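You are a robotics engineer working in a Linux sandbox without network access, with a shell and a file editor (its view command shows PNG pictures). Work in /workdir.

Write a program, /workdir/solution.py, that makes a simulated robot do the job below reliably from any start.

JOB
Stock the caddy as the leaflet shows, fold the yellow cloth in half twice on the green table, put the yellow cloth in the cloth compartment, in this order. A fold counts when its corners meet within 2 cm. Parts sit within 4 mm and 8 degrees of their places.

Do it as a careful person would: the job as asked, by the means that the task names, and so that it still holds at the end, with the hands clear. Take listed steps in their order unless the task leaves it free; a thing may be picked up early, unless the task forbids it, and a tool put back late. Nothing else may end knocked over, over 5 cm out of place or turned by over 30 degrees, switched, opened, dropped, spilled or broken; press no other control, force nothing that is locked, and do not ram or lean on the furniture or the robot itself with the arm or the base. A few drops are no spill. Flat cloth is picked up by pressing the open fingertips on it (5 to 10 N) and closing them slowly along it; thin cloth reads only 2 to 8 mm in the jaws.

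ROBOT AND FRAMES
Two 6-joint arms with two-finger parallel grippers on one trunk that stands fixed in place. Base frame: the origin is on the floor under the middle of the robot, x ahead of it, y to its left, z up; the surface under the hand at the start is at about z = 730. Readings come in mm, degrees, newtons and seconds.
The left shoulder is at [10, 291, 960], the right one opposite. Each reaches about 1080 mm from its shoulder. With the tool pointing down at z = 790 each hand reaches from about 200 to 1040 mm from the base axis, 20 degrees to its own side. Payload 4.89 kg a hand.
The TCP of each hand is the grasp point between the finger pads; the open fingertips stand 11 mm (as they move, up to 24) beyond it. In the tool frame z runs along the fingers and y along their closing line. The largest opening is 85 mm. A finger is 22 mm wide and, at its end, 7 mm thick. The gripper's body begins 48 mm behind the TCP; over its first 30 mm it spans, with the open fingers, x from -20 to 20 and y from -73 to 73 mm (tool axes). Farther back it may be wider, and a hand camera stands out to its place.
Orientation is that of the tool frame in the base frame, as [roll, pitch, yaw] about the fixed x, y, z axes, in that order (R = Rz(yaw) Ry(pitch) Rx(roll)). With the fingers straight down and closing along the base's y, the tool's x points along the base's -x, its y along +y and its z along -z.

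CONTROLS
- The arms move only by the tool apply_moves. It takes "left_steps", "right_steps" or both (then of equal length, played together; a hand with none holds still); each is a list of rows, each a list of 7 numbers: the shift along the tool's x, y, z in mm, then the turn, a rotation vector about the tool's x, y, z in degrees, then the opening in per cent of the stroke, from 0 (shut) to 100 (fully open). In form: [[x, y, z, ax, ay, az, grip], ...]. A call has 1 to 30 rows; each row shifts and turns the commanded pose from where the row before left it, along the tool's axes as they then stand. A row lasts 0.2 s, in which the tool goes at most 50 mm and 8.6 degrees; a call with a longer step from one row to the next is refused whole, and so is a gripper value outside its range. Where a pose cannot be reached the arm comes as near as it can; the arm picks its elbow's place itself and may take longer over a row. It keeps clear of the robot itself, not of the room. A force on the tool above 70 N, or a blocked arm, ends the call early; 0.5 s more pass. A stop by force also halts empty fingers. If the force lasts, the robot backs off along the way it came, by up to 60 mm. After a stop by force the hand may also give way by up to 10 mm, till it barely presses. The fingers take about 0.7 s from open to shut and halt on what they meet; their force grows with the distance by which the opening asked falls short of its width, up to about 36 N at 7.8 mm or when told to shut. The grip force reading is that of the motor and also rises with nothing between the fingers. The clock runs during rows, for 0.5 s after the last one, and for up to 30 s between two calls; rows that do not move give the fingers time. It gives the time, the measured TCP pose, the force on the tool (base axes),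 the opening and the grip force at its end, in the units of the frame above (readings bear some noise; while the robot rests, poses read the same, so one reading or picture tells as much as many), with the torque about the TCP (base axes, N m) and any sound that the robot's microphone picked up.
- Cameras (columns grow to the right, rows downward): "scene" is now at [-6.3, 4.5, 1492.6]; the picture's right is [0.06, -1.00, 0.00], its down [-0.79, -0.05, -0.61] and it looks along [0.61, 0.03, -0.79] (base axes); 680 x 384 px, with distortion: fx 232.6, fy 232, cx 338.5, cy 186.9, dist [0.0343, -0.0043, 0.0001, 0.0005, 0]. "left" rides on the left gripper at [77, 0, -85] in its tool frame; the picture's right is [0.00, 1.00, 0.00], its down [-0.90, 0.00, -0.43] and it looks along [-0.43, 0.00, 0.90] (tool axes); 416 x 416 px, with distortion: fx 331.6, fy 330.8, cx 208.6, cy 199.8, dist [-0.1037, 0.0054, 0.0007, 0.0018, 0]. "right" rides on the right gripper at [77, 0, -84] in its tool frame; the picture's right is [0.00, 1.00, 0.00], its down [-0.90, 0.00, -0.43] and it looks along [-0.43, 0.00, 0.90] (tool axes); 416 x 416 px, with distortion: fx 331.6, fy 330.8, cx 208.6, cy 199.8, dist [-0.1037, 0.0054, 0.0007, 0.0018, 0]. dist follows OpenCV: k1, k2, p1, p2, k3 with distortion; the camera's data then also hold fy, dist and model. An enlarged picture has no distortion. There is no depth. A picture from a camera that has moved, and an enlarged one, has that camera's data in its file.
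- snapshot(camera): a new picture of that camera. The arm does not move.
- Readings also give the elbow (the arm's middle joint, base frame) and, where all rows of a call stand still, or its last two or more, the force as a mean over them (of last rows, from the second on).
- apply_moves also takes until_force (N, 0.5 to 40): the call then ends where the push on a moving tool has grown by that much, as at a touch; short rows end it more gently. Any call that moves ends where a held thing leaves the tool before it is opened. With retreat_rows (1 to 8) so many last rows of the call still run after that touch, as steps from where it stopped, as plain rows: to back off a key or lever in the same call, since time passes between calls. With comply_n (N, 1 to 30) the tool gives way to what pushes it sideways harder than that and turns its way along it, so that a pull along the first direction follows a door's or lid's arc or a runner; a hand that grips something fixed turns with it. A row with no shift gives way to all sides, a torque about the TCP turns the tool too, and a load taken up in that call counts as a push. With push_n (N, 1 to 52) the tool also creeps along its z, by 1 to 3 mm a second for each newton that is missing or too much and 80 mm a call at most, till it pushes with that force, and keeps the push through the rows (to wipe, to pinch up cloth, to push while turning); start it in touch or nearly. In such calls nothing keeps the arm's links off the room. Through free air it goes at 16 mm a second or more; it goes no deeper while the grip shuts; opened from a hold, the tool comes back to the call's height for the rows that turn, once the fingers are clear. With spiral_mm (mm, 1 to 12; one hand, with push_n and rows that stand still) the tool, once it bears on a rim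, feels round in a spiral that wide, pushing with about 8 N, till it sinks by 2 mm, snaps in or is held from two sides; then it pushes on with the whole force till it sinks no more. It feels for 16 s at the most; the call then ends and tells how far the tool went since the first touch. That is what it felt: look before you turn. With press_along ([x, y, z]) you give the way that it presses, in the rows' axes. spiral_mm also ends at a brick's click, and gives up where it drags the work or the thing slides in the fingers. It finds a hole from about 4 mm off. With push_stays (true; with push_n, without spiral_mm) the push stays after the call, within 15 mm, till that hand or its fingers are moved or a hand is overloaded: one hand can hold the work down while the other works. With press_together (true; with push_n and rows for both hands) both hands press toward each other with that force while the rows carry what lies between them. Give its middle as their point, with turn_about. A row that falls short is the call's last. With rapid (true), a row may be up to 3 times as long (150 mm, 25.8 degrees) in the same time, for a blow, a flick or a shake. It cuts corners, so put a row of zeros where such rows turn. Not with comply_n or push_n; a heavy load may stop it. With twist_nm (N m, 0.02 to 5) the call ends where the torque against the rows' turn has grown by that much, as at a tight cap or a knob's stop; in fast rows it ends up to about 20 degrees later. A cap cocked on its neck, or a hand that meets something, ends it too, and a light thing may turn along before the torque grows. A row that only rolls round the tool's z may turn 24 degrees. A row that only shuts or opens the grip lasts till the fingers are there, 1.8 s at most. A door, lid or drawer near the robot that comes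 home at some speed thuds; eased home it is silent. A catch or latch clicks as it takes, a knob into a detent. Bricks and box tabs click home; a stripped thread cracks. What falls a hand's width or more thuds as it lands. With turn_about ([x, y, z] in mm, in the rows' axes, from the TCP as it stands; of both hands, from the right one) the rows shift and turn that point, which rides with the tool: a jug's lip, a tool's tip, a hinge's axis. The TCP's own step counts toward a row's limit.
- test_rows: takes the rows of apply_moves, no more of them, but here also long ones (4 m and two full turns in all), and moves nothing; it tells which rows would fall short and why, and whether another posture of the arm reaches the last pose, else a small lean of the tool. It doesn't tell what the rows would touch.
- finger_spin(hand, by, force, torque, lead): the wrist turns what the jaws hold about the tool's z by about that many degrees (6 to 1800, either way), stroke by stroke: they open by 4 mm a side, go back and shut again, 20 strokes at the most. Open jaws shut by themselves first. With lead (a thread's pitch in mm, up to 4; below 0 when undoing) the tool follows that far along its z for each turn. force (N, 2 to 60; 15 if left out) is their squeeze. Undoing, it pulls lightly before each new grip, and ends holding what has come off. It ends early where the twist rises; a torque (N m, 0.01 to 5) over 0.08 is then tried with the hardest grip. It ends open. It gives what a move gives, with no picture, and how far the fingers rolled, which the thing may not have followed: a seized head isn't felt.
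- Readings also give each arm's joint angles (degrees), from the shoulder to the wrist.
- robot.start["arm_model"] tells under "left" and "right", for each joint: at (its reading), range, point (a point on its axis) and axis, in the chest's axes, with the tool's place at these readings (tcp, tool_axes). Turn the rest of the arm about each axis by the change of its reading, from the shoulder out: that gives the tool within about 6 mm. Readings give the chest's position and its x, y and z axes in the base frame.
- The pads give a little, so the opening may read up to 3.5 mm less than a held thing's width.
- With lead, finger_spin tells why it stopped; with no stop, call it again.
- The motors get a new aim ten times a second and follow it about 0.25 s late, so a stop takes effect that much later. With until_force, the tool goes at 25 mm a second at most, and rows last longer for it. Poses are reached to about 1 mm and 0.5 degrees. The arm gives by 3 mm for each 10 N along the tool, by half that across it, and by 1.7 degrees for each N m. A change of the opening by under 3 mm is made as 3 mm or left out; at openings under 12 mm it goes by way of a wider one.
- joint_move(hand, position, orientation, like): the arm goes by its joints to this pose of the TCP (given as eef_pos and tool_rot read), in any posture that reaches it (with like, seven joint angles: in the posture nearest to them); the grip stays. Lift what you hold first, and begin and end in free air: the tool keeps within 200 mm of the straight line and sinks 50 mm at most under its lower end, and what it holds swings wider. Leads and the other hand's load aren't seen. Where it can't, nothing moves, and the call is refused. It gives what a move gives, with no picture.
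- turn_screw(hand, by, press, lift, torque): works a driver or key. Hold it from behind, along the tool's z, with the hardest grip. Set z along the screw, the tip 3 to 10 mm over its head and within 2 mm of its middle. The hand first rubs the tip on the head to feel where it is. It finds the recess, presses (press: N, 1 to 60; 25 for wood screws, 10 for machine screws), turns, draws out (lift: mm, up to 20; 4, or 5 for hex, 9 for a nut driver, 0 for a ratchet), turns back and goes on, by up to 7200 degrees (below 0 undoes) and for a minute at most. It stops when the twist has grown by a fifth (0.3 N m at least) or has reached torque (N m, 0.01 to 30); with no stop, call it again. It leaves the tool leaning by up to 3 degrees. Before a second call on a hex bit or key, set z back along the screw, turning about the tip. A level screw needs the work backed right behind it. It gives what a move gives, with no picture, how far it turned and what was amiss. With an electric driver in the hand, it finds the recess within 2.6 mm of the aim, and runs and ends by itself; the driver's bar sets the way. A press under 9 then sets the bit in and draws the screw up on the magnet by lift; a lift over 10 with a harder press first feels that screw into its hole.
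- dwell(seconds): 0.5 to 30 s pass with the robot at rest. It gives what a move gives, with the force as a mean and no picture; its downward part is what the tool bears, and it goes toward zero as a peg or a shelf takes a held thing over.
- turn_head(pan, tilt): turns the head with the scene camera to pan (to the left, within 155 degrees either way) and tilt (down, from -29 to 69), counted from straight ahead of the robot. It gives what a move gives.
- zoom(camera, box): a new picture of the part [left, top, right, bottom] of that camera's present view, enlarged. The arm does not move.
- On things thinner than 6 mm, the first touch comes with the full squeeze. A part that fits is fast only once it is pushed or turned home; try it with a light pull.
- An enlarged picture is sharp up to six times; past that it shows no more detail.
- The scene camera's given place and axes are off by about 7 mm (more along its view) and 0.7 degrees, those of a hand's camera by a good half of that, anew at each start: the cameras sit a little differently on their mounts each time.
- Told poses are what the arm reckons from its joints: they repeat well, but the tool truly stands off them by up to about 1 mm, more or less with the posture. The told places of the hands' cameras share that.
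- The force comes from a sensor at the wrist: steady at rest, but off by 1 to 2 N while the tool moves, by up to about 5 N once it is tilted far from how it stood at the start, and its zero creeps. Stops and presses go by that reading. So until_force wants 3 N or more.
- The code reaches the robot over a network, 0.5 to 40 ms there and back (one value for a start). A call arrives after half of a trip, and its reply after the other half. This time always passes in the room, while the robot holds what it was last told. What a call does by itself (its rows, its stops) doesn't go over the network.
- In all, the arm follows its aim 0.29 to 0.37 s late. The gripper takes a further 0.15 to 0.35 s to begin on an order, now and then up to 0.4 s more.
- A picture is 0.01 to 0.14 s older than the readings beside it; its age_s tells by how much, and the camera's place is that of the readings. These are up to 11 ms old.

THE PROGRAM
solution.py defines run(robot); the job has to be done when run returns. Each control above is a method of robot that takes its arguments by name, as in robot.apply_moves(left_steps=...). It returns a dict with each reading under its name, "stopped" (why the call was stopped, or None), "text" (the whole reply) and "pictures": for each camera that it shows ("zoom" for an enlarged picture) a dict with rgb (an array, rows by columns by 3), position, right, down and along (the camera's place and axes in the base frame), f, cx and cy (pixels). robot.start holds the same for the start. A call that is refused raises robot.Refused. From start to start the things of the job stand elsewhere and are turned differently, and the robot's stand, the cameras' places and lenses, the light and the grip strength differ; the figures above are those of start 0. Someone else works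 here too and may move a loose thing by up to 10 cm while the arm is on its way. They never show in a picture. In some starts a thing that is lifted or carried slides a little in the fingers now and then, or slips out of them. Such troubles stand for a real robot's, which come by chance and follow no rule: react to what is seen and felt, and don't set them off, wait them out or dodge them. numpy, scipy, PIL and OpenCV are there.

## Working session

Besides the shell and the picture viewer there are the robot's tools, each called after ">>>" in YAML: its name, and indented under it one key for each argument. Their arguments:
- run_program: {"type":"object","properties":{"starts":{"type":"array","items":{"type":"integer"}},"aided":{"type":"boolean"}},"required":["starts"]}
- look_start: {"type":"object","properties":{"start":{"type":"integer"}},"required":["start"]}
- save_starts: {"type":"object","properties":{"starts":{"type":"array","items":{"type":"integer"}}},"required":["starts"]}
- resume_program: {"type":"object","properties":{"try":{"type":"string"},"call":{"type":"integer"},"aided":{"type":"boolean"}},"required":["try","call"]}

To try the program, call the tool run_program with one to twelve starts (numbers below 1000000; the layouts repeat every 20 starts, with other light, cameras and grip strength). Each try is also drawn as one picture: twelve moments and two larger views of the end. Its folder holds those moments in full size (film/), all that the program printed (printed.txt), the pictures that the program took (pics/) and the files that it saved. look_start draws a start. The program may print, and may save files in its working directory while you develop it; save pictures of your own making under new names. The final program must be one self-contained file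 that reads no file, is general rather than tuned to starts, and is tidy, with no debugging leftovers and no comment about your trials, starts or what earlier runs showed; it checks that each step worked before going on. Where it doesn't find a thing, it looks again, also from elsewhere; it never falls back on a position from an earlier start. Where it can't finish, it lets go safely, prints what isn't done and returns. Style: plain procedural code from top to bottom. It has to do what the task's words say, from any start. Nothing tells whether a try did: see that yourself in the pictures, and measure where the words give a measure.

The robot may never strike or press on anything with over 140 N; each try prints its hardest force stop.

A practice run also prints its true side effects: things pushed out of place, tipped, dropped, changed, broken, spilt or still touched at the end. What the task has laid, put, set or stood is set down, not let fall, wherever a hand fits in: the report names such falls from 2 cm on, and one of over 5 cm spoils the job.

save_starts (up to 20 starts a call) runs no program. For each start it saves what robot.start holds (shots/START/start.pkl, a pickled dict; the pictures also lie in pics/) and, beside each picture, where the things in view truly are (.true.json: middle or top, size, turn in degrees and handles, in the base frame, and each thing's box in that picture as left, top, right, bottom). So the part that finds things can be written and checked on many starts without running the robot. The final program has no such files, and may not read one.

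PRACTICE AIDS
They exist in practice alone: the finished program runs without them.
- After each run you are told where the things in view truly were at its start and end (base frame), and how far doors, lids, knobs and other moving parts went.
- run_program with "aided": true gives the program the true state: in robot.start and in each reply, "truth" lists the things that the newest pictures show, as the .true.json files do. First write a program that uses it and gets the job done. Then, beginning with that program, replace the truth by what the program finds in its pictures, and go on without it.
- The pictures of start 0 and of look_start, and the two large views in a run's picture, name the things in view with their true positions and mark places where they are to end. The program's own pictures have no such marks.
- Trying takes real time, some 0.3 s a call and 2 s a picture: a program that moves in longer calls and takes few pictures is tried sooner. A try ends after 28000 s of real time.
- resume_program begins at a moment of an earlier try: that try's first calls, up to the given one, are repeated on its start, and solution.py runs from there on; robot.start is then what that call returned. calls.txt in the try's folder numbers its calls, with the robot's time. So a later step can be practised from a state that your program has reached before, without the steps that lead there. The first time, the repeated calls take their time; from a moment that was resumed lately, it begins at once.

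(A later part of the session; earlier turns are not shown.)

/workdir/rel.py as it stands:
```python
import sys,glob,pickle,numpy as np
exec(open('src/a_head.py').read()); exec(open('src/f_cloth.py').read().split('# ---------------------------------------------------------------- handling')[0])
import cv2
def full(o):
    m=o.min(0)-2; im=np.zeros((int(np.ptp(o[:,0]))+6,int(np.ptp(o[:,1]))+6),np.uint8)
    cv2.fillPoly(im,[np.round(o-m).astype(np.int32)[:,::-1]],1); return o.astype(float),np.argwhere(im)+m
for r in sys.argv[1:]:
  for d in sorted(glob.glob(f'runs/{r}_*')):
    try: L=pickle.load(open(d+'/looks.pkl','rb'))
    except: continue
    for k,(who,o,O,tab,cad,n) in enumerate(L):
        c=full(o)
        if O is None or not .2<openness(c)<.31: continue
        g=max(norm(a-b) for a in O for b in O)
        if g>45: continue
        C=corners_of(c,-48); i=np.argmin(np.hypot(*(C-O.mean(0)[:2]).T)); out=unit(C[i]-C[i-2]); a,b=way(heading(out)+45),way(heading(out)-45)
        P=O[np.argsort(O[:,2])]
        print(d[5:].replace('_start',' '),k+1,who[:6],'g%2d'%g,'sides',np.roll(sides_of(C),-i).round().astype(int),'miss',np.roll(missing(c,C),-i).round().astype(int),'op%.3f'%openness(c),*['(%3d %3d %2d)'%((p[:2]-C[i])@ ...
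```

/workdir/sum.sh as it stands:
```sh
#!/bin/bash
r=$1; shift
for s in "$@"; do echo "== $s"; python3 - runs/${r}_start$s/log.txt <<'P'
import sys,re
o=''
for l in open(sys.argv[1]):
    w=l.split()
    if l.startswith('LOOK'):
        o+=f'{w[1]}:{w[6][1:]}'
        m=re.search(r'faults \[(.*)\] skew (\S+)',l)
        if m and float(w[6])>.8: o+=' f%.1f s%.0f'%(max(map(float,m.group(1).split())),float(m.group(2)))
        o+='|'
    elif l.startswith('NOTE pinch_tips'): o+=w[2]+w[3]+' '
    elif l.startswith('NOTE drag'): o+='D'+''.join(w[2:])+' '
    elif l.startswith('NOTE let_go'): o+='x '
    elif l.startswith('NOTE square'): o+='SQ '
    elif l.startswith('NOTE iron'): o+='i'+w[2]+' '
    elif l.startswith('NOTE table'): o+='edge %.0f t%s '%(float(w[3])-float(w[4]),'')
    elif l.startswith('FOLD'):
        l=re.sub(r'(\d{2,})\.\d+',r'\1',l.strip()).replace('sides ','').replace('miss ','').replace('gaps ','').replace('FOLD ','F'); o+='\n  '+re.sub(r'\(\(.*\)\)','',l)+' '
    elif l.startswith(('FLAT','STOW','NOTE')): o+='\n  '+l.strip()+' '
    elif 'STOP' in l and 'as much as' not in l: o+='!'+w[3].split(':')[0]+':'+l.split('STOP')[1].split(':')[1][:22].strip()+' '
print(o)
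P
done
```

```bash
cd /workdir; ./sum.sh 074 161 162 164 165 166 169 171 172 174 175 176 178; python3 rel.py 074; for s in 161 164 165 166 172 176; do echo == $s; grep -B2 -A1 -E "appl wipe_corners" runs/074_start$s/log.txt | grep -v "^--" | cut -c1-170; done
```

```text
== 161
edge -8 t 1:.21|D x 2:.42|^rt 3:.76|^rr 4:.98 f1.1 s-10|SQ 5:.99 f0.9 s-3|
  FLAT 145.0 (277 269 271 267 385 382) -2.6 6:.50|
  F1 4 True 181 [272 136 274 134] [0.25 1.35 0.56 1.8] 0.50 seam 6 (274 13 273 11 276 271) 7:.25|
  F2 25 True 212 [135 136 136 138] [0.74 1.9 2.0 4.5] 0.25 seam 19 (23 11 12 2 15 20)  
  NOTE wipe_corners 8:.25|
  F2 25 True 229 [136 136 134 137] [1.6 2.0 1.8 2.8] 0.25 seam 18 (14 4 7 4 10 11)  
  NOTE wipe_corners 9:.25|
  F2 25 True 246 [137 133 131 138] [1.9 3.9 2.8 1.7] 0.25 seam 15 (16 11 5 4 9 13)  
  NOTE wipe_corners 10:.29|
  F2 25 False 265 [202 114 142 164] [20 8.6 7.7 -8.0] 0.29 seam 65 (70 149 82 32 105 82)  
  F2 25 False 265 [202 114 142 164] [20 8.6 7.7 -8.0] 0.29 seam 65 (70 149 82 32 105 82)  
== 162
edge -7 t 1:.20|D x 2:.42|^rt 3:.44|D !slide_fingers:the held thing left t x x 4:.46|vtt 5:.51|^rt 6:.91 f5.6 s-6|i-30 7:.93 f3.2 s-8|i-123 i-31 8:.98 f1.5 s-1|i-32 i148 
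== 164
edge -7 t 1:.22|D x 2:.48|vtt 3:.62|^rt 4:.79|^rr 5:.98 f1.1 s-10|SQ 6:.00 f0.8 s-3|
  FLAT 174.3 (272 272 274 272 389 382) -3.1 7:.50|
  F1 4 True 207 [270 135 275 136] [-0.82 0.72 -1.8 2.9] 0.50 seam 6 (275 10 274 12 279 271) 8:.26|
  F2 25 True 237 [136 136 137 143] [1.8 1.6 -0.09 8.4] 0.26 seam 22 (22 4 25 1 26 22)  
  NOTE wipe_corners 9:.25|
  F2 25 True 255 [136 132 126 151] [2.9 3.7 -2.6 2.4] 0.25 seam 16 (16 3 26 13 19 22)  
  NOTE wipe_corners 10:.25|
  F2 25 True 275 [135 131 128 148] [2.5 4.2 -1.44 1.45] 0.25 seam 11 (16 2 21 15 18 20)  
  NOTE wipe_corners 11:.25|
  F2 25 True 293 [135 130 129 151] [2.5 3.6 -2.1 3.1] 0.25 seam 9 (18 3 22 15 22 20)  
  NOTE wipe_corners 12:.24|
  F2 25 True 312 [134 133 125 144] [2.6 3.4 1.05 -3.2] 0.24 seam 11 (17 4 16 21 21 14)  
  F2 25 True 312 [134 133 125 144] [2.6 3.4 1.05 -3.2] 0.24 seam 11 (17 4 16 21 21 14)  
== 165
edge -7 t 1:.21|D x 2:.33|vtt 3:.77|^rr 4:.97 f0.9 s1|
  FLAT 127.8 (274 271 265 264 382 378) 1.23 5:.48|
  F1 4 True 160 [274 128 274 135] [9.4 -3.8 -3.0 0.76] 0.48 seam 4 (275 10 270 20 272 273) 6:.25|
  F2 25 True 187 [136 145 129 140] [4.1 4.8 6.3 -0.36] 0.25 seam 10 (14 14 19 28 12 30)  
  NOTE wipe_corners 7:.26|
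  F2 25 True 205 [135 145 139 142] [5.9 6.0 4.6 1.02] 0.26 seam 20 (14 16 24 31 8 33)  
  NOTE wipe_corners 8:.27|
  F2 25 True 223 [137 145 140 144] [7.4 6.6 3.7 1.6] 0.27 seam 19 (14 17 25 31 8 32)  
  NOTE wipe_corners 9:.27|
  F2 25 True 242 [136 145 141 143] [6.4 7.0 4.1 2.4] 0.27 seam 19 (15 18 25 31 8 31)  
  NOTE wipe_corners 10:.27|
  F2 25 True 260 [135 146 141 144] [6.7 7.4 3.7 3.0] 0.27 seam 20 (14 17 24 30 8 31)  
  NOTE wipe_corners 11:.27|
  F2 25 True 278 [135 145 141 144] [7.3 6.6 3.7 3.1] 0.27 seam 20 (15 18 24 30 8 31)  
== 166
edge -9 t 1:.25|D x 2:.46|vtt 3:.45|^rt 4:.86 f7.7 s-24|i-33 5:.91 f1.7 s-21|SQ 6:.97 f1.3 s-9|SQ 7:.98 f1.2 s-5|i-29 8:.98 f0.5 s-9|SQ 9:.00 f0.5 s-4|
  FLAT 190.3 (274 276 269 273 392 379) -3.6 10:.49|
  F1 4 True 224 [273 134 270 132] [-0.31 -0.87 -1.25 -1.29] 0.49 seam 4 (7 274 15 274 279 269) 11:.21|
  F2 25 True 252 [119 138 110 131] [1.26 2.5 1.35 -1.22] 0.21 seam 42 (29 50 4 23 26 46)  
  NOTE wipe_corners 12:.23|
  F2 25 True 271 [104 135 152 152] [-5.9 3.2 -0.64 16] 0.23 seam 57 (49 16 4 41 37 16)  
  NOTE wipe_corners 13:.23|
  F2 25 True 287 [103 136 151 147] [-6.0 3.1 -0.12 10] 0.23 seam 57 (40 9 4 42 39 11)  
  NOTE wipe_corners 14:.23|
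  F2 25 True 305 [103 136 151 146] [-6.7 3.3 0.10 9.5] 0.23 seam 57 (39 9 4 43 40 11)  
  F2 25 True 305 [103 136 151 146] [-6.7 3.3 0.10 9.5] 0.23 seam 57 (39 9 4 43 40 11)  
== 169
edge -7 t 1:.23|D x 2:.41|^tt 3:.78|^rr 4:.98 f1.4 s3|i-45 5:.99 f1.1 s1|i-45 6:.99 f1.2 s2|7:.99 f1.6 s3|^rr 8:.99 f1.8 s1|i138 9:.99 f1.5 s-2|^rr 
== 171
edge -8 t 1:.22|D x 2:.43|^tt !stretch_edge:the held thing left t x 3:.31|D x 4:.42|^rt 5:.63|^rt 6:.86 f7.2 s-3|i-32 7:.89 f6.0 s-16|^rr 8:.98 f1.1 s2|i43 i133 !press:the force on the tool !press:the force on the tool !press:the force on the tool 
== 172
edge -8 t 1:.23|D x 2:.41|^rt 3:.79|^rr 4:.98 f0.9 s-6|SQ 5:.99 f0.7 s-0|
  FLAT 142.0 (277 270 272 272 386 386) -0.09 6:.49|
  F1 4 True 175 [271 132 274 133] [-1.9 -1.13 -0.34 1.29] 0.49 seam 5 (277 14 271 10 276 273) 7:.25|
  F2 25 True 204 [133 135 135 141] [2.0 0.88 0.66 2.9] 0.25 seam 15 (20 17 16 2 18 18)  
  NOTE wipe_corners 8:.25|
  F2 25 True 221 [131 132 132 150] [2.2 3.8 -1.13 3.7] 0.25 seam 19 (14 16 6 3 4 14)  
  NOTE wipe_corners 9:.25|
  F2 25 True 239 [133 132 130 148] [4.0 3.5 -0.58 0.62] 0.25 seam 18 (14 15 4 3 3 14)  
  NOTE wipe_corners 10:.25|
  F2 25 True 257 [131 132 131 153] [3.9 4.4 -0.60 3.9] 0.25 seam 19 (15 18 4 3 3 16)  
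  NOTE wipe_corners 11:.25|
  F2 25 True 275 [131 132 130 151] [3.8 4.0 -0.32 2.9] 0.25 seam 18 (15 16 5 3 3 16)  
  NOTE wipe_corners 12:.25|
  F2 25 True 293 [131 131 131 151] [3.7 4.3 -0.63 2.5] 0.25 seam 5 (15 15 5 4 2 17)  
== 174
edge -8 t 1:.33|D x 2:.46|^tt !stretch_edge:the held thing left t x 3:.36|4:.37|D x 5:.50|D x 6:.44|vtt 7:.69|^rr 8:.98 f1.6 s4|i-45 i44 
== 175
edge -8 t 1:.26|D x 2:.48|^tt 3:.77|^rr 4:.98 f1.4 s12|SQ !press:the force on the tool !square_up:the held thing left t 5:.96 f1.1 s-2|i-45 i137 !press:the force on the tool !press:the force on the tool !press:the force on the tool 6:.97 f1.5 s-5|^rr 7:.99 f1.0 s-2|i-134 i-46 
== 176
edge -7 t 1:.24|D x 2:.33|^rt 3:.74|^rr 4:.98 f2.7 s8|i-131 i139 5:.99 f2.2 s7|i139 6:.99 f1.0 s1|i-130 i139 7:.98 f1.2 s4|
  FLAT 195.3 (262 266 260 272 379 371) 4.2 8:.49|
  F1 4 True 235 [270 133 278 134] [0.35 -1.10 4.9 -0.13] 0.49 seam 7 (17 274 20 272 278 270) 9:.25|
  F2 25 True 264 [135 136 137 137] [1.8 1.25 1.8 2.9] 0.25 seam 21 (8 23 15 9 22 8)  
  NOTE wipe_corners 10:.25|
  F2 25 True 282 [135 136 133 135] [0.36 2.4 0.77 -1.12] 0.25 seam 15 (7 16 9 9 15 7)  
  NOTE wipe_corners 11:.25|
  F2 25 True 300 [136 134 134 135] [0.90 2.9 0.07 0.68] 0.25 seam 17 (7 17 9 11 16 9)  
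  NOTE wipe_corners 12:.25|
  F2 25 True 317 [136 135 133 135] [0.55 2.9 0.37 -0.26] 0.25 seam 16 (6 16 9 11 16 7)  
  F2 25 True 317 [136 135 133 135] [0.55 2.9 0.37 -0.26] 0.25 seam 16 (6 16 9 11 16 7)  
== 178
edge -8 t 1:.27|D x 2:.42|^tt 3:.59|vtt 4:.77|5:.77|D x x 6:.44|^tt 7:.63|vtr 
074 161 7 run g22 sides [138 135 137 136] miss [5 1 2 2] op0.251 (  0  -4  2) ( -1  -4  4) ( -6  -1 15) (-17   0 17)
074 161 8 run g14 sides [137 137 136 134] miss [3 2 2 2] op0.249 (  1  -2  1) ( -2  -2  3) ( -4   0  9) ( -5   0 13)
074 161 9 run g15 sides [138 137 134 132] miss [2 2 4 3] op0.245 (  2  -2  1) (  0  -3  2) ( -5  -4  5) ( -4   1 14)
074 164 8 run g25 sides [143 136 136 138] miss [8 2 2 0] op0.256 (  0  -9  1) ( -3  -7  3) (-19  -1 17) (-19  -3 17)
074 164 9 run g25 sides [152 137 132 126] miss [ 2  3  4 -3] op0.249 (  0 -17  1) (  0 -14  2) (-12  -4  7) ( -7   1 17)
074 164 10 run g21 sides [149 136 132 128] miss [ 1  3  4 -1] op0.247 (  0 -13  1) ( -1 -12  2) (-13  -3  6) ( -4   0 17)
074 164 11 run g22 sides [151 135 130 130] miss [ 3  2  4 -2] op0.249 (  0 -16  1) ( -2 -14  2) (-16  -2  5) ( -5   0 15)
074 164 12 run g20 sides [144 134 134 126] miss [-3  3  3  1] op0.242 (  1  -9  1) ( -1  -8  3) (-17  -2  6) (  1   2 12)
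074 165 6 run g29 sides [141 136 146 130] miss [0 4 5 6] op0.254 (  5   0  1) (  0 -27  1) ( -2  -9  3) (  0   0 14)
074 165 7 run g32 sides [143 136 146 139] miss [1 6 6 5] op0.265 ( -9   1  1) (-13 -28  1) (-12  -4  3) (  1  -1 10)
074 165 8 run g32 sides [144 137 145 140] miss [2 7 7 4] op0.266 ( -9   0  1) (-13 -30  1) (-14  -5  3) (  0  -2 10)
074 165 9 run g31 sides [144 137 145 141] miss [2 6 7 4] op0.267 (-10   1  1) (-13 -29  1) (-16  -4  3) (  0  -2 10)
074 165 10 run g31 sides [144 136 146 141] miss [3 7 7 4] op0.267 (-10   1  1) (-13 -29  1) (-15  -5  3) (  0  -2 10)
074 165 11 run g30 sides [145 136 146 142] miss [3 7 7 4] op0.268 (-10   1  1) (-14 -29  1) (-16  -5  3) (  0  -3 10)
074 166 13 run g42 sides [147 104 137 152] miss [10 -6  3  0] op0.234 (-40   0  1) (-44  -1  2) ( -2  -8  4) (-39   6  7)
074 166 14 run g43 sides [147 103 137 152] miss [ 9 -7  3  0] op0.234 (-41   0  1) (-44  -2  2) ( -1  -6  4) (-38   4  8)
074 172 7 run g20 sides [142 134 135 135] miss [3 2 1 1] op0.250 (  0  -6  1) ( -1  -5  2) (-17   2  5) ( -4   1 16)
074 172 8 run g16 sides [151 132 132 132] miss [ 4  2  4 -1] op0.250 (  0 -13  1) (  0   0  1) ( -3 -13  1) (  0 -15  5)
074 172 9 run g14 sides [148 134 132 130] miss [ 1  4  3 -1] op0.248 (  0 -11  1) (  0   2  1) ( -2 -10  1) (  0 -11  4)
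074 172 10 run g17 sides [153 131 133 132] miss [ 4  4  4 -1] op0.250 ( -4 -15  1) ( -1   0  1) ( -5 -17  2) ( -7 -14  2)
074 172 11 run g16 sides [152 131 133 131] miss [3 4 4 0] op0.249 ( -3 -13  1) (  0   1  1) ( -6 -13  2) ( -2 -14  3)
074 172 12 run g16 sides [151 132 132 131] miss [ 3  4  4 -1] op0.248 ( -3 -13  1) (  0   0  1) ( -6 -14  2) ( -1 -13  3)
074 176 9 run g23 sides [138 135 136 138] miss [3 2 1 2] op0.252 ( -2  -2  1) (  1  -2  8) ( -6   0  8) (-17  -2 19)
074 176 10 run g15 sides [135 136 136 133] miss [-1  0  2  1] op0.246 (  1  -1  1) (  5   0  6) ( -2   1  6) ( -6   2 14)
074 176 11 run g16 sides [135 137 135 134] miss [1 1 3 0] op0.246 (  0  -2  1) (  5  -1  6) ( -5   1  6) ( -8   2 14)
074 176 12 run g16 sides [135 137 135 133] miss [0 1 3 0] op0.246 (  0  -1  1) (  5  -1  5) ( -4   1  5) ( -7   1 14)
== 161
#88 219.8 appl press:1281 (l [605.8 324.3 757.8] F [0.70 -1.9 3.3] w 36.0 gf 0) (r [589.4 243.2 757.6] F [2.0 0.30 3.6] w 36.8 gf 0)
   C ((598 387 1) (612 376 17) (604 384 14) (599 386 4))
#89 223.9 appl wipe_corners:1684 (l [600.6 398.6 755.2] F [0.70 -2.8 1.8] w 36.0 gf 0) (r [589.7 243.6 757.4] F [2.1 0.90 6.2] w 36.8 gf 0)
   C ((598 389 1) (604 388 8) (604 387 6) (600 386 2))
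#90 225.0 appl wipe_corners:1685 (l [600.4 398.8 840.0] F [0.90 -0.40 -0.10] w 36.0 gf 0) (r [589.7 243.2 839.4] F [2.0 0.00 1.5] w 36.8 gf 0)
   C ((598 389 1) (605 386 13) (604 386 9) (600 386 3))
#95 237.0 appl press:1281 (l [606.4 323.7 758.2] F [0.40 -0.70 3.0] w 36.4 gf 0) (r [589.9 242.1 758.3] F [1.7 -0.30 3.5] w 35.5 gf 0)
   C ((598 389 1) (606 385 15) (604 386 9) (600 386 3))
#96 241.1 appl wipe_corners:1684 (l [601.1 398.7 754.6] F [-0.10 -1.7 2.0] w 36.8 gf 0) (r [589.9 242.7 757.6] F [1.40 1.8 6.0] w 35.5 gf 0)
   C ((598 390 1) (603 390 8) (602 383 3) (600 387 2))
#97 242.2 appl wipe_corners:1685 (l [600.2 398.6 839.6] F [1.00 -1.00 0.00] w 36.4 gf 0) (r [589.8 242.3 839.3] F [2.8 0.30 0.90] w 35.5 gf 0)
   C ((598 390 1) (606 387 14) (602 383 5) (600 387 2))
#103 255.3 appl press:1281 (l [607.2 324.0 758.0] F [1.00 -1.10 3.5] w 36.4 gf 0) (r [590.7 242.5 758.2] F [1.5 1.30 5.7] w 36.4 gf 1)
   C ((598 390 1) (606 386 15) (602 383 6) (600 387 3))
#104 260.6 appl wipe_corners:1684 (l [601.6 397.9 754.5] F [0.60 -7.0 0.90] w 37.9 gf 0) (r [591.2 243.9 757.5] F [1.6 5.5 7.5] w 36.4 gf 0)
   C ((597 391 1) (601 421 12) (602 388 4) (599 388 2))
#105 261.7 appl wipe_corners:1685 (l [601.4 397.7 839.2] F [1.30 -4.6 0.50] w 37.6 gf 0) (r [589.8 244.3 838.5] F [1.7 4.6 0.70] w 36.0 gf 0)
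   C ((611 362 1) (602 422 94) (622 363 10) (612 360 3))
== 164
#99 245.8 appl press:1281 (l [606.6 277.4 758.9] F [-0.20 -0.20 3.6] w 36.3 gf 0) (r [590.1 196.2 757.7] F [0.20 0.40 1.5] w 36.3 gf 0)
   C ((612 327 17) (597 337 4) (593 336 1) (611 326 17))
#100 250.1 appl wipe_corners:1684 (l [601.4 352.2 755.5] F [-0.20 -0.40 -0.20] w 36.7 gf 0) (r [590.6 196.4 757.0] F [0.80 1.9 4.3] w 36.3 gf 0)
   C ((608 338 3) (594 341 1) (591 340 1) (607 351 11))
#101 251.1 appl wipe_corners:1685 (l [600.7 352.2 840.1] F [-0.40 -0.50 -0.30] w 35.5 gf 0) (r [589.8 196.3 839.3] F [1.20 0.50 -1.6] w 36.3 gf 0)
   C ((609 338 7) (594 341 2) (591 340 1) (610 346 17))
#108 265.5 appl press:1281 (l [609.9 286.3 759.2] F [-1.40 -0.50 4.5] w 36.7 gf 0) (r [595.7 203.5 757.0] F [0.60 0.00 2.5] w 36.7 gf 0)
   C ((608 338 5) (594 341 2) (591 340 1) (611 346 15))
#109 269.8 appl wipe_corners:1684 (l [603.3 360.1 756.2] F [-0.30 -1.7 1.7] w 36.7 gf 0) (r [595.9 204.0 756.6] F [0.30 2.0 6.1] w 36.7 gf 0)
   C ((608 339 4) (593 342 1) (591 341 1) (601 351 10))
#110 270.9 appl wipe_corners:1685 (l [602.9 360.1 840.2] F [-0.50 -0.40 0.00] w 36.7 gf 0) (r [595.6 203.9 839.4] F [1.10 -0.40 -1.30] w 36.3 gf 0)
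   C ((608 338 6) (593 341 2) (591 341 1) (604 347 17))
#116 283.7 appl press:1281 (l [608.9 284.1 759.2] F [-0.60 -0.30 3.5] w 35.5 gf 0) (r [594.6 202.2 757.3] F [1.5 0.30 1.8] w 35.9 gf 0)
   C ((608 338 5) (593 342 3) (591 341 1) (604 347 17))
#117 287.8 appl wipe_corners:1684 (l [601.5 358.4 756.1] F [-0.30 -1.7 1.6] w 35.9 gf 0) (r [594.7 202.4 757.1] F [0.60 0.40 5.6] w 35.9 gf 0)
   C ((611 337 5) (594 341 2) (591 341 1) (603 354 13))
#118 288.9 appl wipe_corners:1685 (l [601.1 359.1 840.3] F [-0.30 -0.30 -0.30] w 35.5 gf 0) (r [594.7 202.7 839.9] F [0.70 -0.70 -1.6] w 35.9 gf 0)
   C ((612 338 5) (594 341 2) (591 341 1) (607 348 15))
#125 302.9 appl press:1281 (l [609.0 285.6 759.0] F [-1.20 -0.20 3.5] w 36.3 gf 0) (r [594.1 204.2 757.0] F [0.80 0.80 2.8] w 35.9 gf 0)
   C ((611 338 4) (594 341 3) (591 341 1) (607 347 15))
#126 307.6 appl wipe_corners:1684 (l [602.1 360.4 755.7] F [-0.40 -1.40 1.9] w 35.5 gf 0) (r [593.9 204.8 756.9] F [0.60 2.0 5.7] w 35.9 gf 0)
   C ((608 334 5) (593 341 2) (590 343 1) (597 352 9))
#127 308.7 appl wipe_corners:1685 (l [602.4 360.8 839.6] F [-0.40 -0.30 -0.10] w 35.5 gf 0) (r [593.9 205.1 840.2] F [0.50 -0.20 -2.7] w 35.5 gf 0)
   C ((608 334 6) (593 341 3) (590 343 1) (598 351 12))
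== 165
#80 196.2 appl press:1281 (l [654.3 376.4 759.2] F [-0.50 0.10 3.2] w 35.6 gf 0) (r [635.3 295.0 757.3] F [0.20 -0.40 2.5] w 36.7 gf 0)
   C ((650 446 1) (651 440 14) (648 433 6) (631 424 1))
#81 200.3 appl wipe_corners:1684 (l [651.4 450.9 756.5] F [-0.30 -1.00 1.30] w 35.6 gf 0) (r [635.3 295.0 757.0] F [0.00 -0.60 5.5] w 36.7 gf 1)
   C ((650 449 1) (641 455 10) (647 442 3) (631 425 1))
#82 201.3 appl wipe_corners:1685 (l [651.2 451.1 840.4] F [-0.20 0.40 -0.50] w 35.6 gf 0) (r [635.1 295.5 839.8] F [0.00 -0.50 -0.40] w 36.5 gf 0)
   C ((650 449 1) (641 455 10) (648 442 3) (631 425 1))
#88 214.4 appl press:1281 (l [649.5 389.1 759.1] F [-0.90 0.40 3.6] w 35.9 gf 0) (r [635.3 306.8 757.3] F [0.40 0.00 3.4] w 36.5 gf 1)
   C ((650 449 2) (642 454 13) (649 441 8) (631 425 0))
#89 218.6 appl wipe_corners:1684 (l [642.3 463.3 756.2] F [0.10 -1.40 1.40] w 35.9 gf 0) (r [635.4 306.9 757.2] F [0.30 -0.80 6.1] w 36.7 gf 0)
   C ((650 450 1) (640 455 10) (649 442 3) (630 426 1))
#90 219.7 appl wipe_corners:1685 (l [641.8 463.7 840.2] F [-0.10 0.30 -0.70] w 35.9 gf 0) (r [635.0 307.9 839.2] F [-0.20 0.00 -0.80] w 36.5 gf 0)
   C ((650 450 1) (641 455 10) (649 442 3) (630 426 1))
#97 233.5 appl press:1281 (l [649.7 390.9 759.3] F [-0.50 0.10 5.1] w 35.9 gf 0) (r [636.4 309.1 757.2] F [0.70 0.20 3.8] w 36.5 gf 0)
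   C ((650 449 2) (642 454 13) (649 441 7) (630 426 0))
#98 237.6 appl wipe_corners:1684 (l [641.9 465.6 756.1] F [-0.30 -0.70 1.30] w 35.9 gf 0) (r [636.2 309.2 757.2] F [-0.10 -0.50 7.2] w 36.5 gf 0)
   C ((651 450 1) (639 456 9) (650 442 3) (630 427 1))
#99 238.6 appl wipe_corners:1685 (l [642.5 465.0 840.7] F [-0.20 0.30 -0.80] w 35.9 gf 0) (r [636.0 309.6 840.5] F [-0.20 -0.60 -0.60] w 35.9 gf 0)
   C ((651 450 1) (640 455 10) (650 442 3) (630 427 1))
#105 251.2 appl press:1281 (l [649.6 391.4 759.1] F [-1.10 -0.60 4.6] w 36.7 gf 0) (r [635.2 309.3 757.5] F [-0.30 -0.50 2.2] w 35.6 gf 0)
   C ((650 450 2) (641 454 12) (650 441 6) (630 427 0))
#106 255.3 appl wipe_corners:1684 (l [641.6 465.6 756.4] F [0.30 -1.40 1.40] w 36.5 gf 0) (r [635.2 309.1 757.2] F [-0.30 -0.80 5.3] w 35.9 gf 0)
   C ((650 451 1) (639 456 9) (649 443 3) (630 428 1))
#107 256.3 appl wipe_corners:1685 (l [641.3 464.8 840.2] F [-0.20 0.60 -0.70] w 36.5 gf 0) (r [635.1 309.7 840.1] F [-0.20 -0.50 -0.30] w 35.6 gf 0)
   C ((650 451 1) (640 456 10) (649 443 3) (630 428 1))
#113 268.9 appl press:1281 (l [649.6 391.8 759.1] F [-0.90 0.00 4.1] w 36.7 gf 1) (r [635.4 310.4 757.5] F [0.70 0.30 2.4] w 36.5 gf 0)
   C ((650 451 2) (640 455 12) (649 442 7) (630 428 0))
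#114 273.0 appl wipe_corners:1684 (l [642.0 466.3 756.3] F [0.40 -1.6 1.20] w 36.5 gf 0) (r [635.8 310.3 757.2] F [-0.20 0.00 5.6] w 36.7 gf 1)
   C ((650 451 1) (639 456 9) (649 443 3) (630 428 1))
#115 274.0 appl wipe_corners:1685 (l [641.8 466.7 840.4] F [-0.10 0.30 -0.50] w 36.5 gf 0) (r [635.3 311.1 840.0] F [0.30 -0.20 -0.40] w 36.5 gf 0)
   C ((650 451 1) (639 456 10) (649 443 3) (630 428 1))
== 166
#114 261.7 appl press:1281 (l [536.2 320.9 759.1] F [-0.50 0.30 6.1] w 36.1 gf 0) (r [501.5 245.1 756.7] F [0.30 0.30 2.3] w 36.5 gf 0)
   C ((556 372 15) (566 344 8) (547 392 1) (548 387 3))
#115 265.9 appl wipe_corners:1684 (l [548.2 394.7 757.0] F [-0.50 -1.5 2.6] w 36.1 gf 0) (r [501.9 245.2 756.4] F [-0.50 -0.40 6.3] w 36.9 gf 1)
   C ((517 419 8) (568 410 0) (548 396 0) (549 392 1))
#116 266.9 appl wipe_corners:1685 (l [547.8 394.9 840.2] F [-0.10 0.20 0.20] w 35.7 gf 0) (r [501.5 245.1 840.2] F [-0.40 0.10 -0.90] w 36.5 gf 0)
   C ((519 418 6) (563 397 5) (548 395 1) (549 391 2))
#121 278.5 appl press:1281 (l [527.1 365.4 759.1] F [-0.50 -0.50 4.8] w 36.1 gf 0) (r [504.4 285.5 758.0] F [-0.10 0.00 2.4] w 36.1 gf 0)
   C ((520 418 9) (562 392 7) (548 395 0) (549 391 1))
#122 282.5 appl wipe_corners:1684 (l [527.8 440.0 756.4] F [0.10 -0.10 0.80] w 36.1 gf 0) (r [504.5 285.5 757.6] F [-0.20 -0.40 6.2] w 36.1 gf 0)
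   C ((518 420 4) (552 401 7) (548 395 1) (549 391 2))
#123 283.6 appl wipe_corners:1685 (l [527.1 439.5 840.1] F [-0.70 0.00 0.40] w 36.1 gf 0) (r [504.6 285.3 839.2] F [-0.10 -0.20 -1.00] w 35.7 gf 0)
   C ((518 420 4) (553 400 7) (548 395 1) (549 391 2))
#129 296.2 appl press:1281 (l [524.5 361.1 759.1] F [-1.00 0.60 4.0] w 36.5 gf 0) (r [502.6 281.0 757.9] F [-0.50 0.10 2.6] w 36.1 gf 0)
   C ((519 420 8) (553 395 10) (548 395 1) (548 391 3))
#130 300.2 appl wipe_corners:1684 (l [523.2 436.2 756.1] F [-0.70 -1.20 2.9] w 36.5 gf 0) (r [502.7 281.1 757.5] F [-0.30 0.20 5.3] w 36.1 gf 1)
   C ((517 422 4) (550 400 8) (548 395 1) (548 391 2))
#131 301.2 appl wipe_corners:1685 (l [523.3 435.3 840.7] F [-0.30 0.00 0.40] w 36.5 gf 0) (r [502.9 280.6 839.9] F [0.00 -0.50 -1.10] w 36.1 gf 0)
   C ((518 422 4) (550 400 8) (548 395 1) (548 391 2))
== 172
#86 212.2 appl press:1281 (l [603.1 273.2 758.7] F [-0.30 0.20 3.2] w 35.9 gf 0) (r [586.5 192.3 758.5] F [0.50 -0.10 3.0] w 35.9 gf 0)
   C ((594 336 1) (612 328 5) (602 337 15) (596 335 2))
#87 216.3 appl wipe_corners:1684 (l [597.8 348.0 756.1] F [-0.30 -1.8 1.10] w 35.5 gf 0) (r [586.4 192.8 757.3] F [-0.40 0.60 4.5] w 35.9 gf 0)
   C ((594 338 1) (605 348 1) (592 337 2) (596 336 1))
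#88 217.3 appl wipe_corners:1685 (l [597.9 348.0 840.3] F [-0.50 0.00 -0.80] w 35.9 gf 0) (r [586.0 192.4 840.5] F [-0.10 -0.90 -0.50] w 35.9 gf 0)
   C ((594 338 1) (605 347 1) (592 338 5) (596 336 1))
#94 230.2 appl press:1281 (l [607.3 281.3 759.2] F [-0.20 -0.50 3.2] w 35.9 gf 0) (r [587.0 200.3 757.2] F [0.20 -0.40 2.7] w 36.7 gf 0)
   C ((594 338 1) (606 347 5) (592 338 5) (596 336 2))
#95 234.5 appl wipe_corners:1684 (l [604.7 355.6 756.3] F [0.20 -1.6 1.40] w 35.9 gf 0) (r [587.3 200.5 757.0] F [-0.10 -0.60 7.0] w 36.7 gf 1)
   C ((594 338 1) (605 348 1) (594 338 4) (596 337 1))
#96 235.6 appl wipe_corners:1685 (l [604.4 355.8 840.4] F [-0.10 -0.30 -0.90] w 35.9 gf 0) (r [587.2 200.6 839.0] F [0.00 -0.80 -0.20] w 36.3 gf 0)
   C ((594 338 1) (605 347 1) (594 338 4) (596 336 1))
#102 248.4 appl press:1281 (l [606.1 278.9 758.5] F [-0.90 0.00 3.8] w 36.3 gf 0) (r [587.8 198.1 757.3] F [0.30 -0.50 2.8] w 35.9 gf 0)
   C ((594 338 1) (605 347 5) (594 338 6) (596 336 1))
#103 252.7 appl wipe_corners:1684 (l [602.8 353.8 756.3] F [0.20 -1.10 0.60] w 35.9 gf 0) (r [587.5 198.3 756.9] F [-0.60 1.10 6.6] w 35.9 gf 1)
   C ((593 340 1) (601 355 1) (591 338 2) (595 338 2))
#104 253.8 appl wipe_corners:1685 (l [602.5 353.2 840.4] F [-0.50 -0.50 -1.30] w 36.3 gf 0) (r [587.3 197.9 839.4] F [0.40 -0.70 -0.20] w 35.5 gf 0)
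   C ((593 340 1) (602 352 1) (591 338 2) (595 338 2))
#110 266.4 appl press:1281 (l [604.9 288.0 758.8] F [-0.90 -0.30 3.9] w 36.3 gf 0) (r [587.6 206.5 756.8] F [-0.30 -1.00 2.5] w 35.9 gf 0)
   C ((593 340 1) (602 352 1) (591 338 3) (595 338 2))
#111 270.5 appl wipe_corners:1684 (l [600.1 361.9 756.2] F [0.00 -1.9 1.30] w 36.3 gf 0) (r [587.7 206.6 756.8] F [-0.60 -1.5 5.7] w 35.9 gf 0)
   C ((593 340 1) (601 353 1) (591 340 3) (595 338 2))
#112 271.6 appl wipe_corners:1685 (l [600.3 362.4 839.7] F [0.40 0.00 -0.60] w 36.3 gf 0) (r [587.3 207.1 839.5] F [-0.20 -1.00 -0.30] w 35.9 gf 0)
   C ((593 340 1) (602 352 1) (591 340 3) (595 338 2))
#118 284.6 appl press:1281 (l [605.5 285.9 759.0] F [-0.40 0.30 4.0] w 35.9 gf 0) (r [588.5 204.2 757.2] F [-0.20 -0.90 3.0] w 36.7 gf 0)
   C ((593 340 1) (602 352 1) (591 340 3) (595 337 2))
#119 288.7 appl wipe_corners:1684 (l [600.1 359.7 756.0] F [0.40 -2.1 0.70] w 35.9 gf 0) (r [588.6 204.3 757.0] F [-0.70 -1.10 6.0] w 36.7 gf 0)
   C ((592 340 1) (601 352 1) (591 341 3) (594 338 2))
#120 289.8 appl wipe_corners:1685 (l [600.1 360.2 840.1] F [-0.20 0.10 -0.30] w 35.9 gf 0) (r [588.0 205.0 839.8] F [0.10 -0.20 -0.10] w 36.3 gf 0)
   C ((592 340 1) (601 352 1) (591 341 3) (594 337 2))
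== 176
#112 272.6 appl press:1281 (l [604.3 374.0 758.6] F [-0.60 -1.00 4.7] w 36.4 gf 0) (r [590.4 292.1 757.2] F [0.50 -0.10 2.6] w 36.4 gf 0)
   C ((595 439 7) (598 436 1) (607 424 17) (602 433 8))
#113 276.9 appl wipe_corners:1684 (l [597.0 448.2 755.5] F [0.50 -1.8 2.1] w 36.4 gf 0) (r [590.4 292.1 756.9] F [0.60 -0.50 5.4] w 36.4 gf 1)
   C ((596 442 5) (597 437 1) (603 436 7) (602 436 5))
#114 278.0 appl wipe_corners:1685 (l [597.1 447.9 840.3] F [-0.20 -1.30 0.10] w 36.4 gf 0) (r [589.8 291.8 839.5] F [1.20 -0.10 -0.40] w 36.4 gf 0)
   C ((595 441 6) (597 437 1) (605 434 14) (602 436 6))
#120 290.8 appl press:1281 (l [605.3 371.1 758.6] F [-0.80 -0.40 4.5] w 36.4 gf 0) (r [590.3 290.2 757.6] F [0.80 1.00 2.4] w 36.4 gf 0)
   C ((595 441 6) (597 437 1) (605 433 13) (602 436 6))
#121 294.8 appl wipe_corners:1684 (l [599.0 445.8 755.7] F [0.30 -2.0 2.5] w 36.4 gf 0) (r [590.5 290.4 757.2] F [0.50 1.5 5.1] w 36.4 gf 0)
   C ((596 442 5) (597 438 1) (605 435 8) (604 436 5))
#122 296.0 appl wipe_corners:1685 (l [598.0 445.6 840.3] F [-0.10 -1.10 0.00] w 36.4 gf 0) (r [590.2 289.9 840.3] F [1.20 -0.30 -0.60] w 36.4 gf 0)
   C ((595 442 6) (597 438 1) (607 434 14) (604 436 6))
#128 308.7 appl press:1281 (l [605.4 373.2 758.6] F [-0.40 -0.50 4.7] w 36.8 gf 0) (r [590.9 292.1 757.0] F [0.70 0.20 2.2] w 35.7 gf 0)
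   C ((595 442 6) (597 438 1) (606 433 13) (604 436 6))
#129 312.7 appl wipe_corners:1684 (l [599.1 447.9 755.3] F [1.00 -2.1 1.9] w 36.8 gf 0) (r [590.9 292.2 756.7] F [0.90 0.00 6.1] w 35.7 gf 0)
   C ((595 442 5) (598 438 1) (604 436 7) (604 436 4))
#130 313.7 appl wipe_corners:1685 (l [598.4 447.8 839.2] F [0.30 -0.70 0.00] w 36.4 gf 0) (r [590.4 291.7 839.1] F [0.50 -0.50 -0.60] w 35.7 gf 0)
   C ((595 442 5) (598 438 1) (606 434 14) (604 436 5))
```

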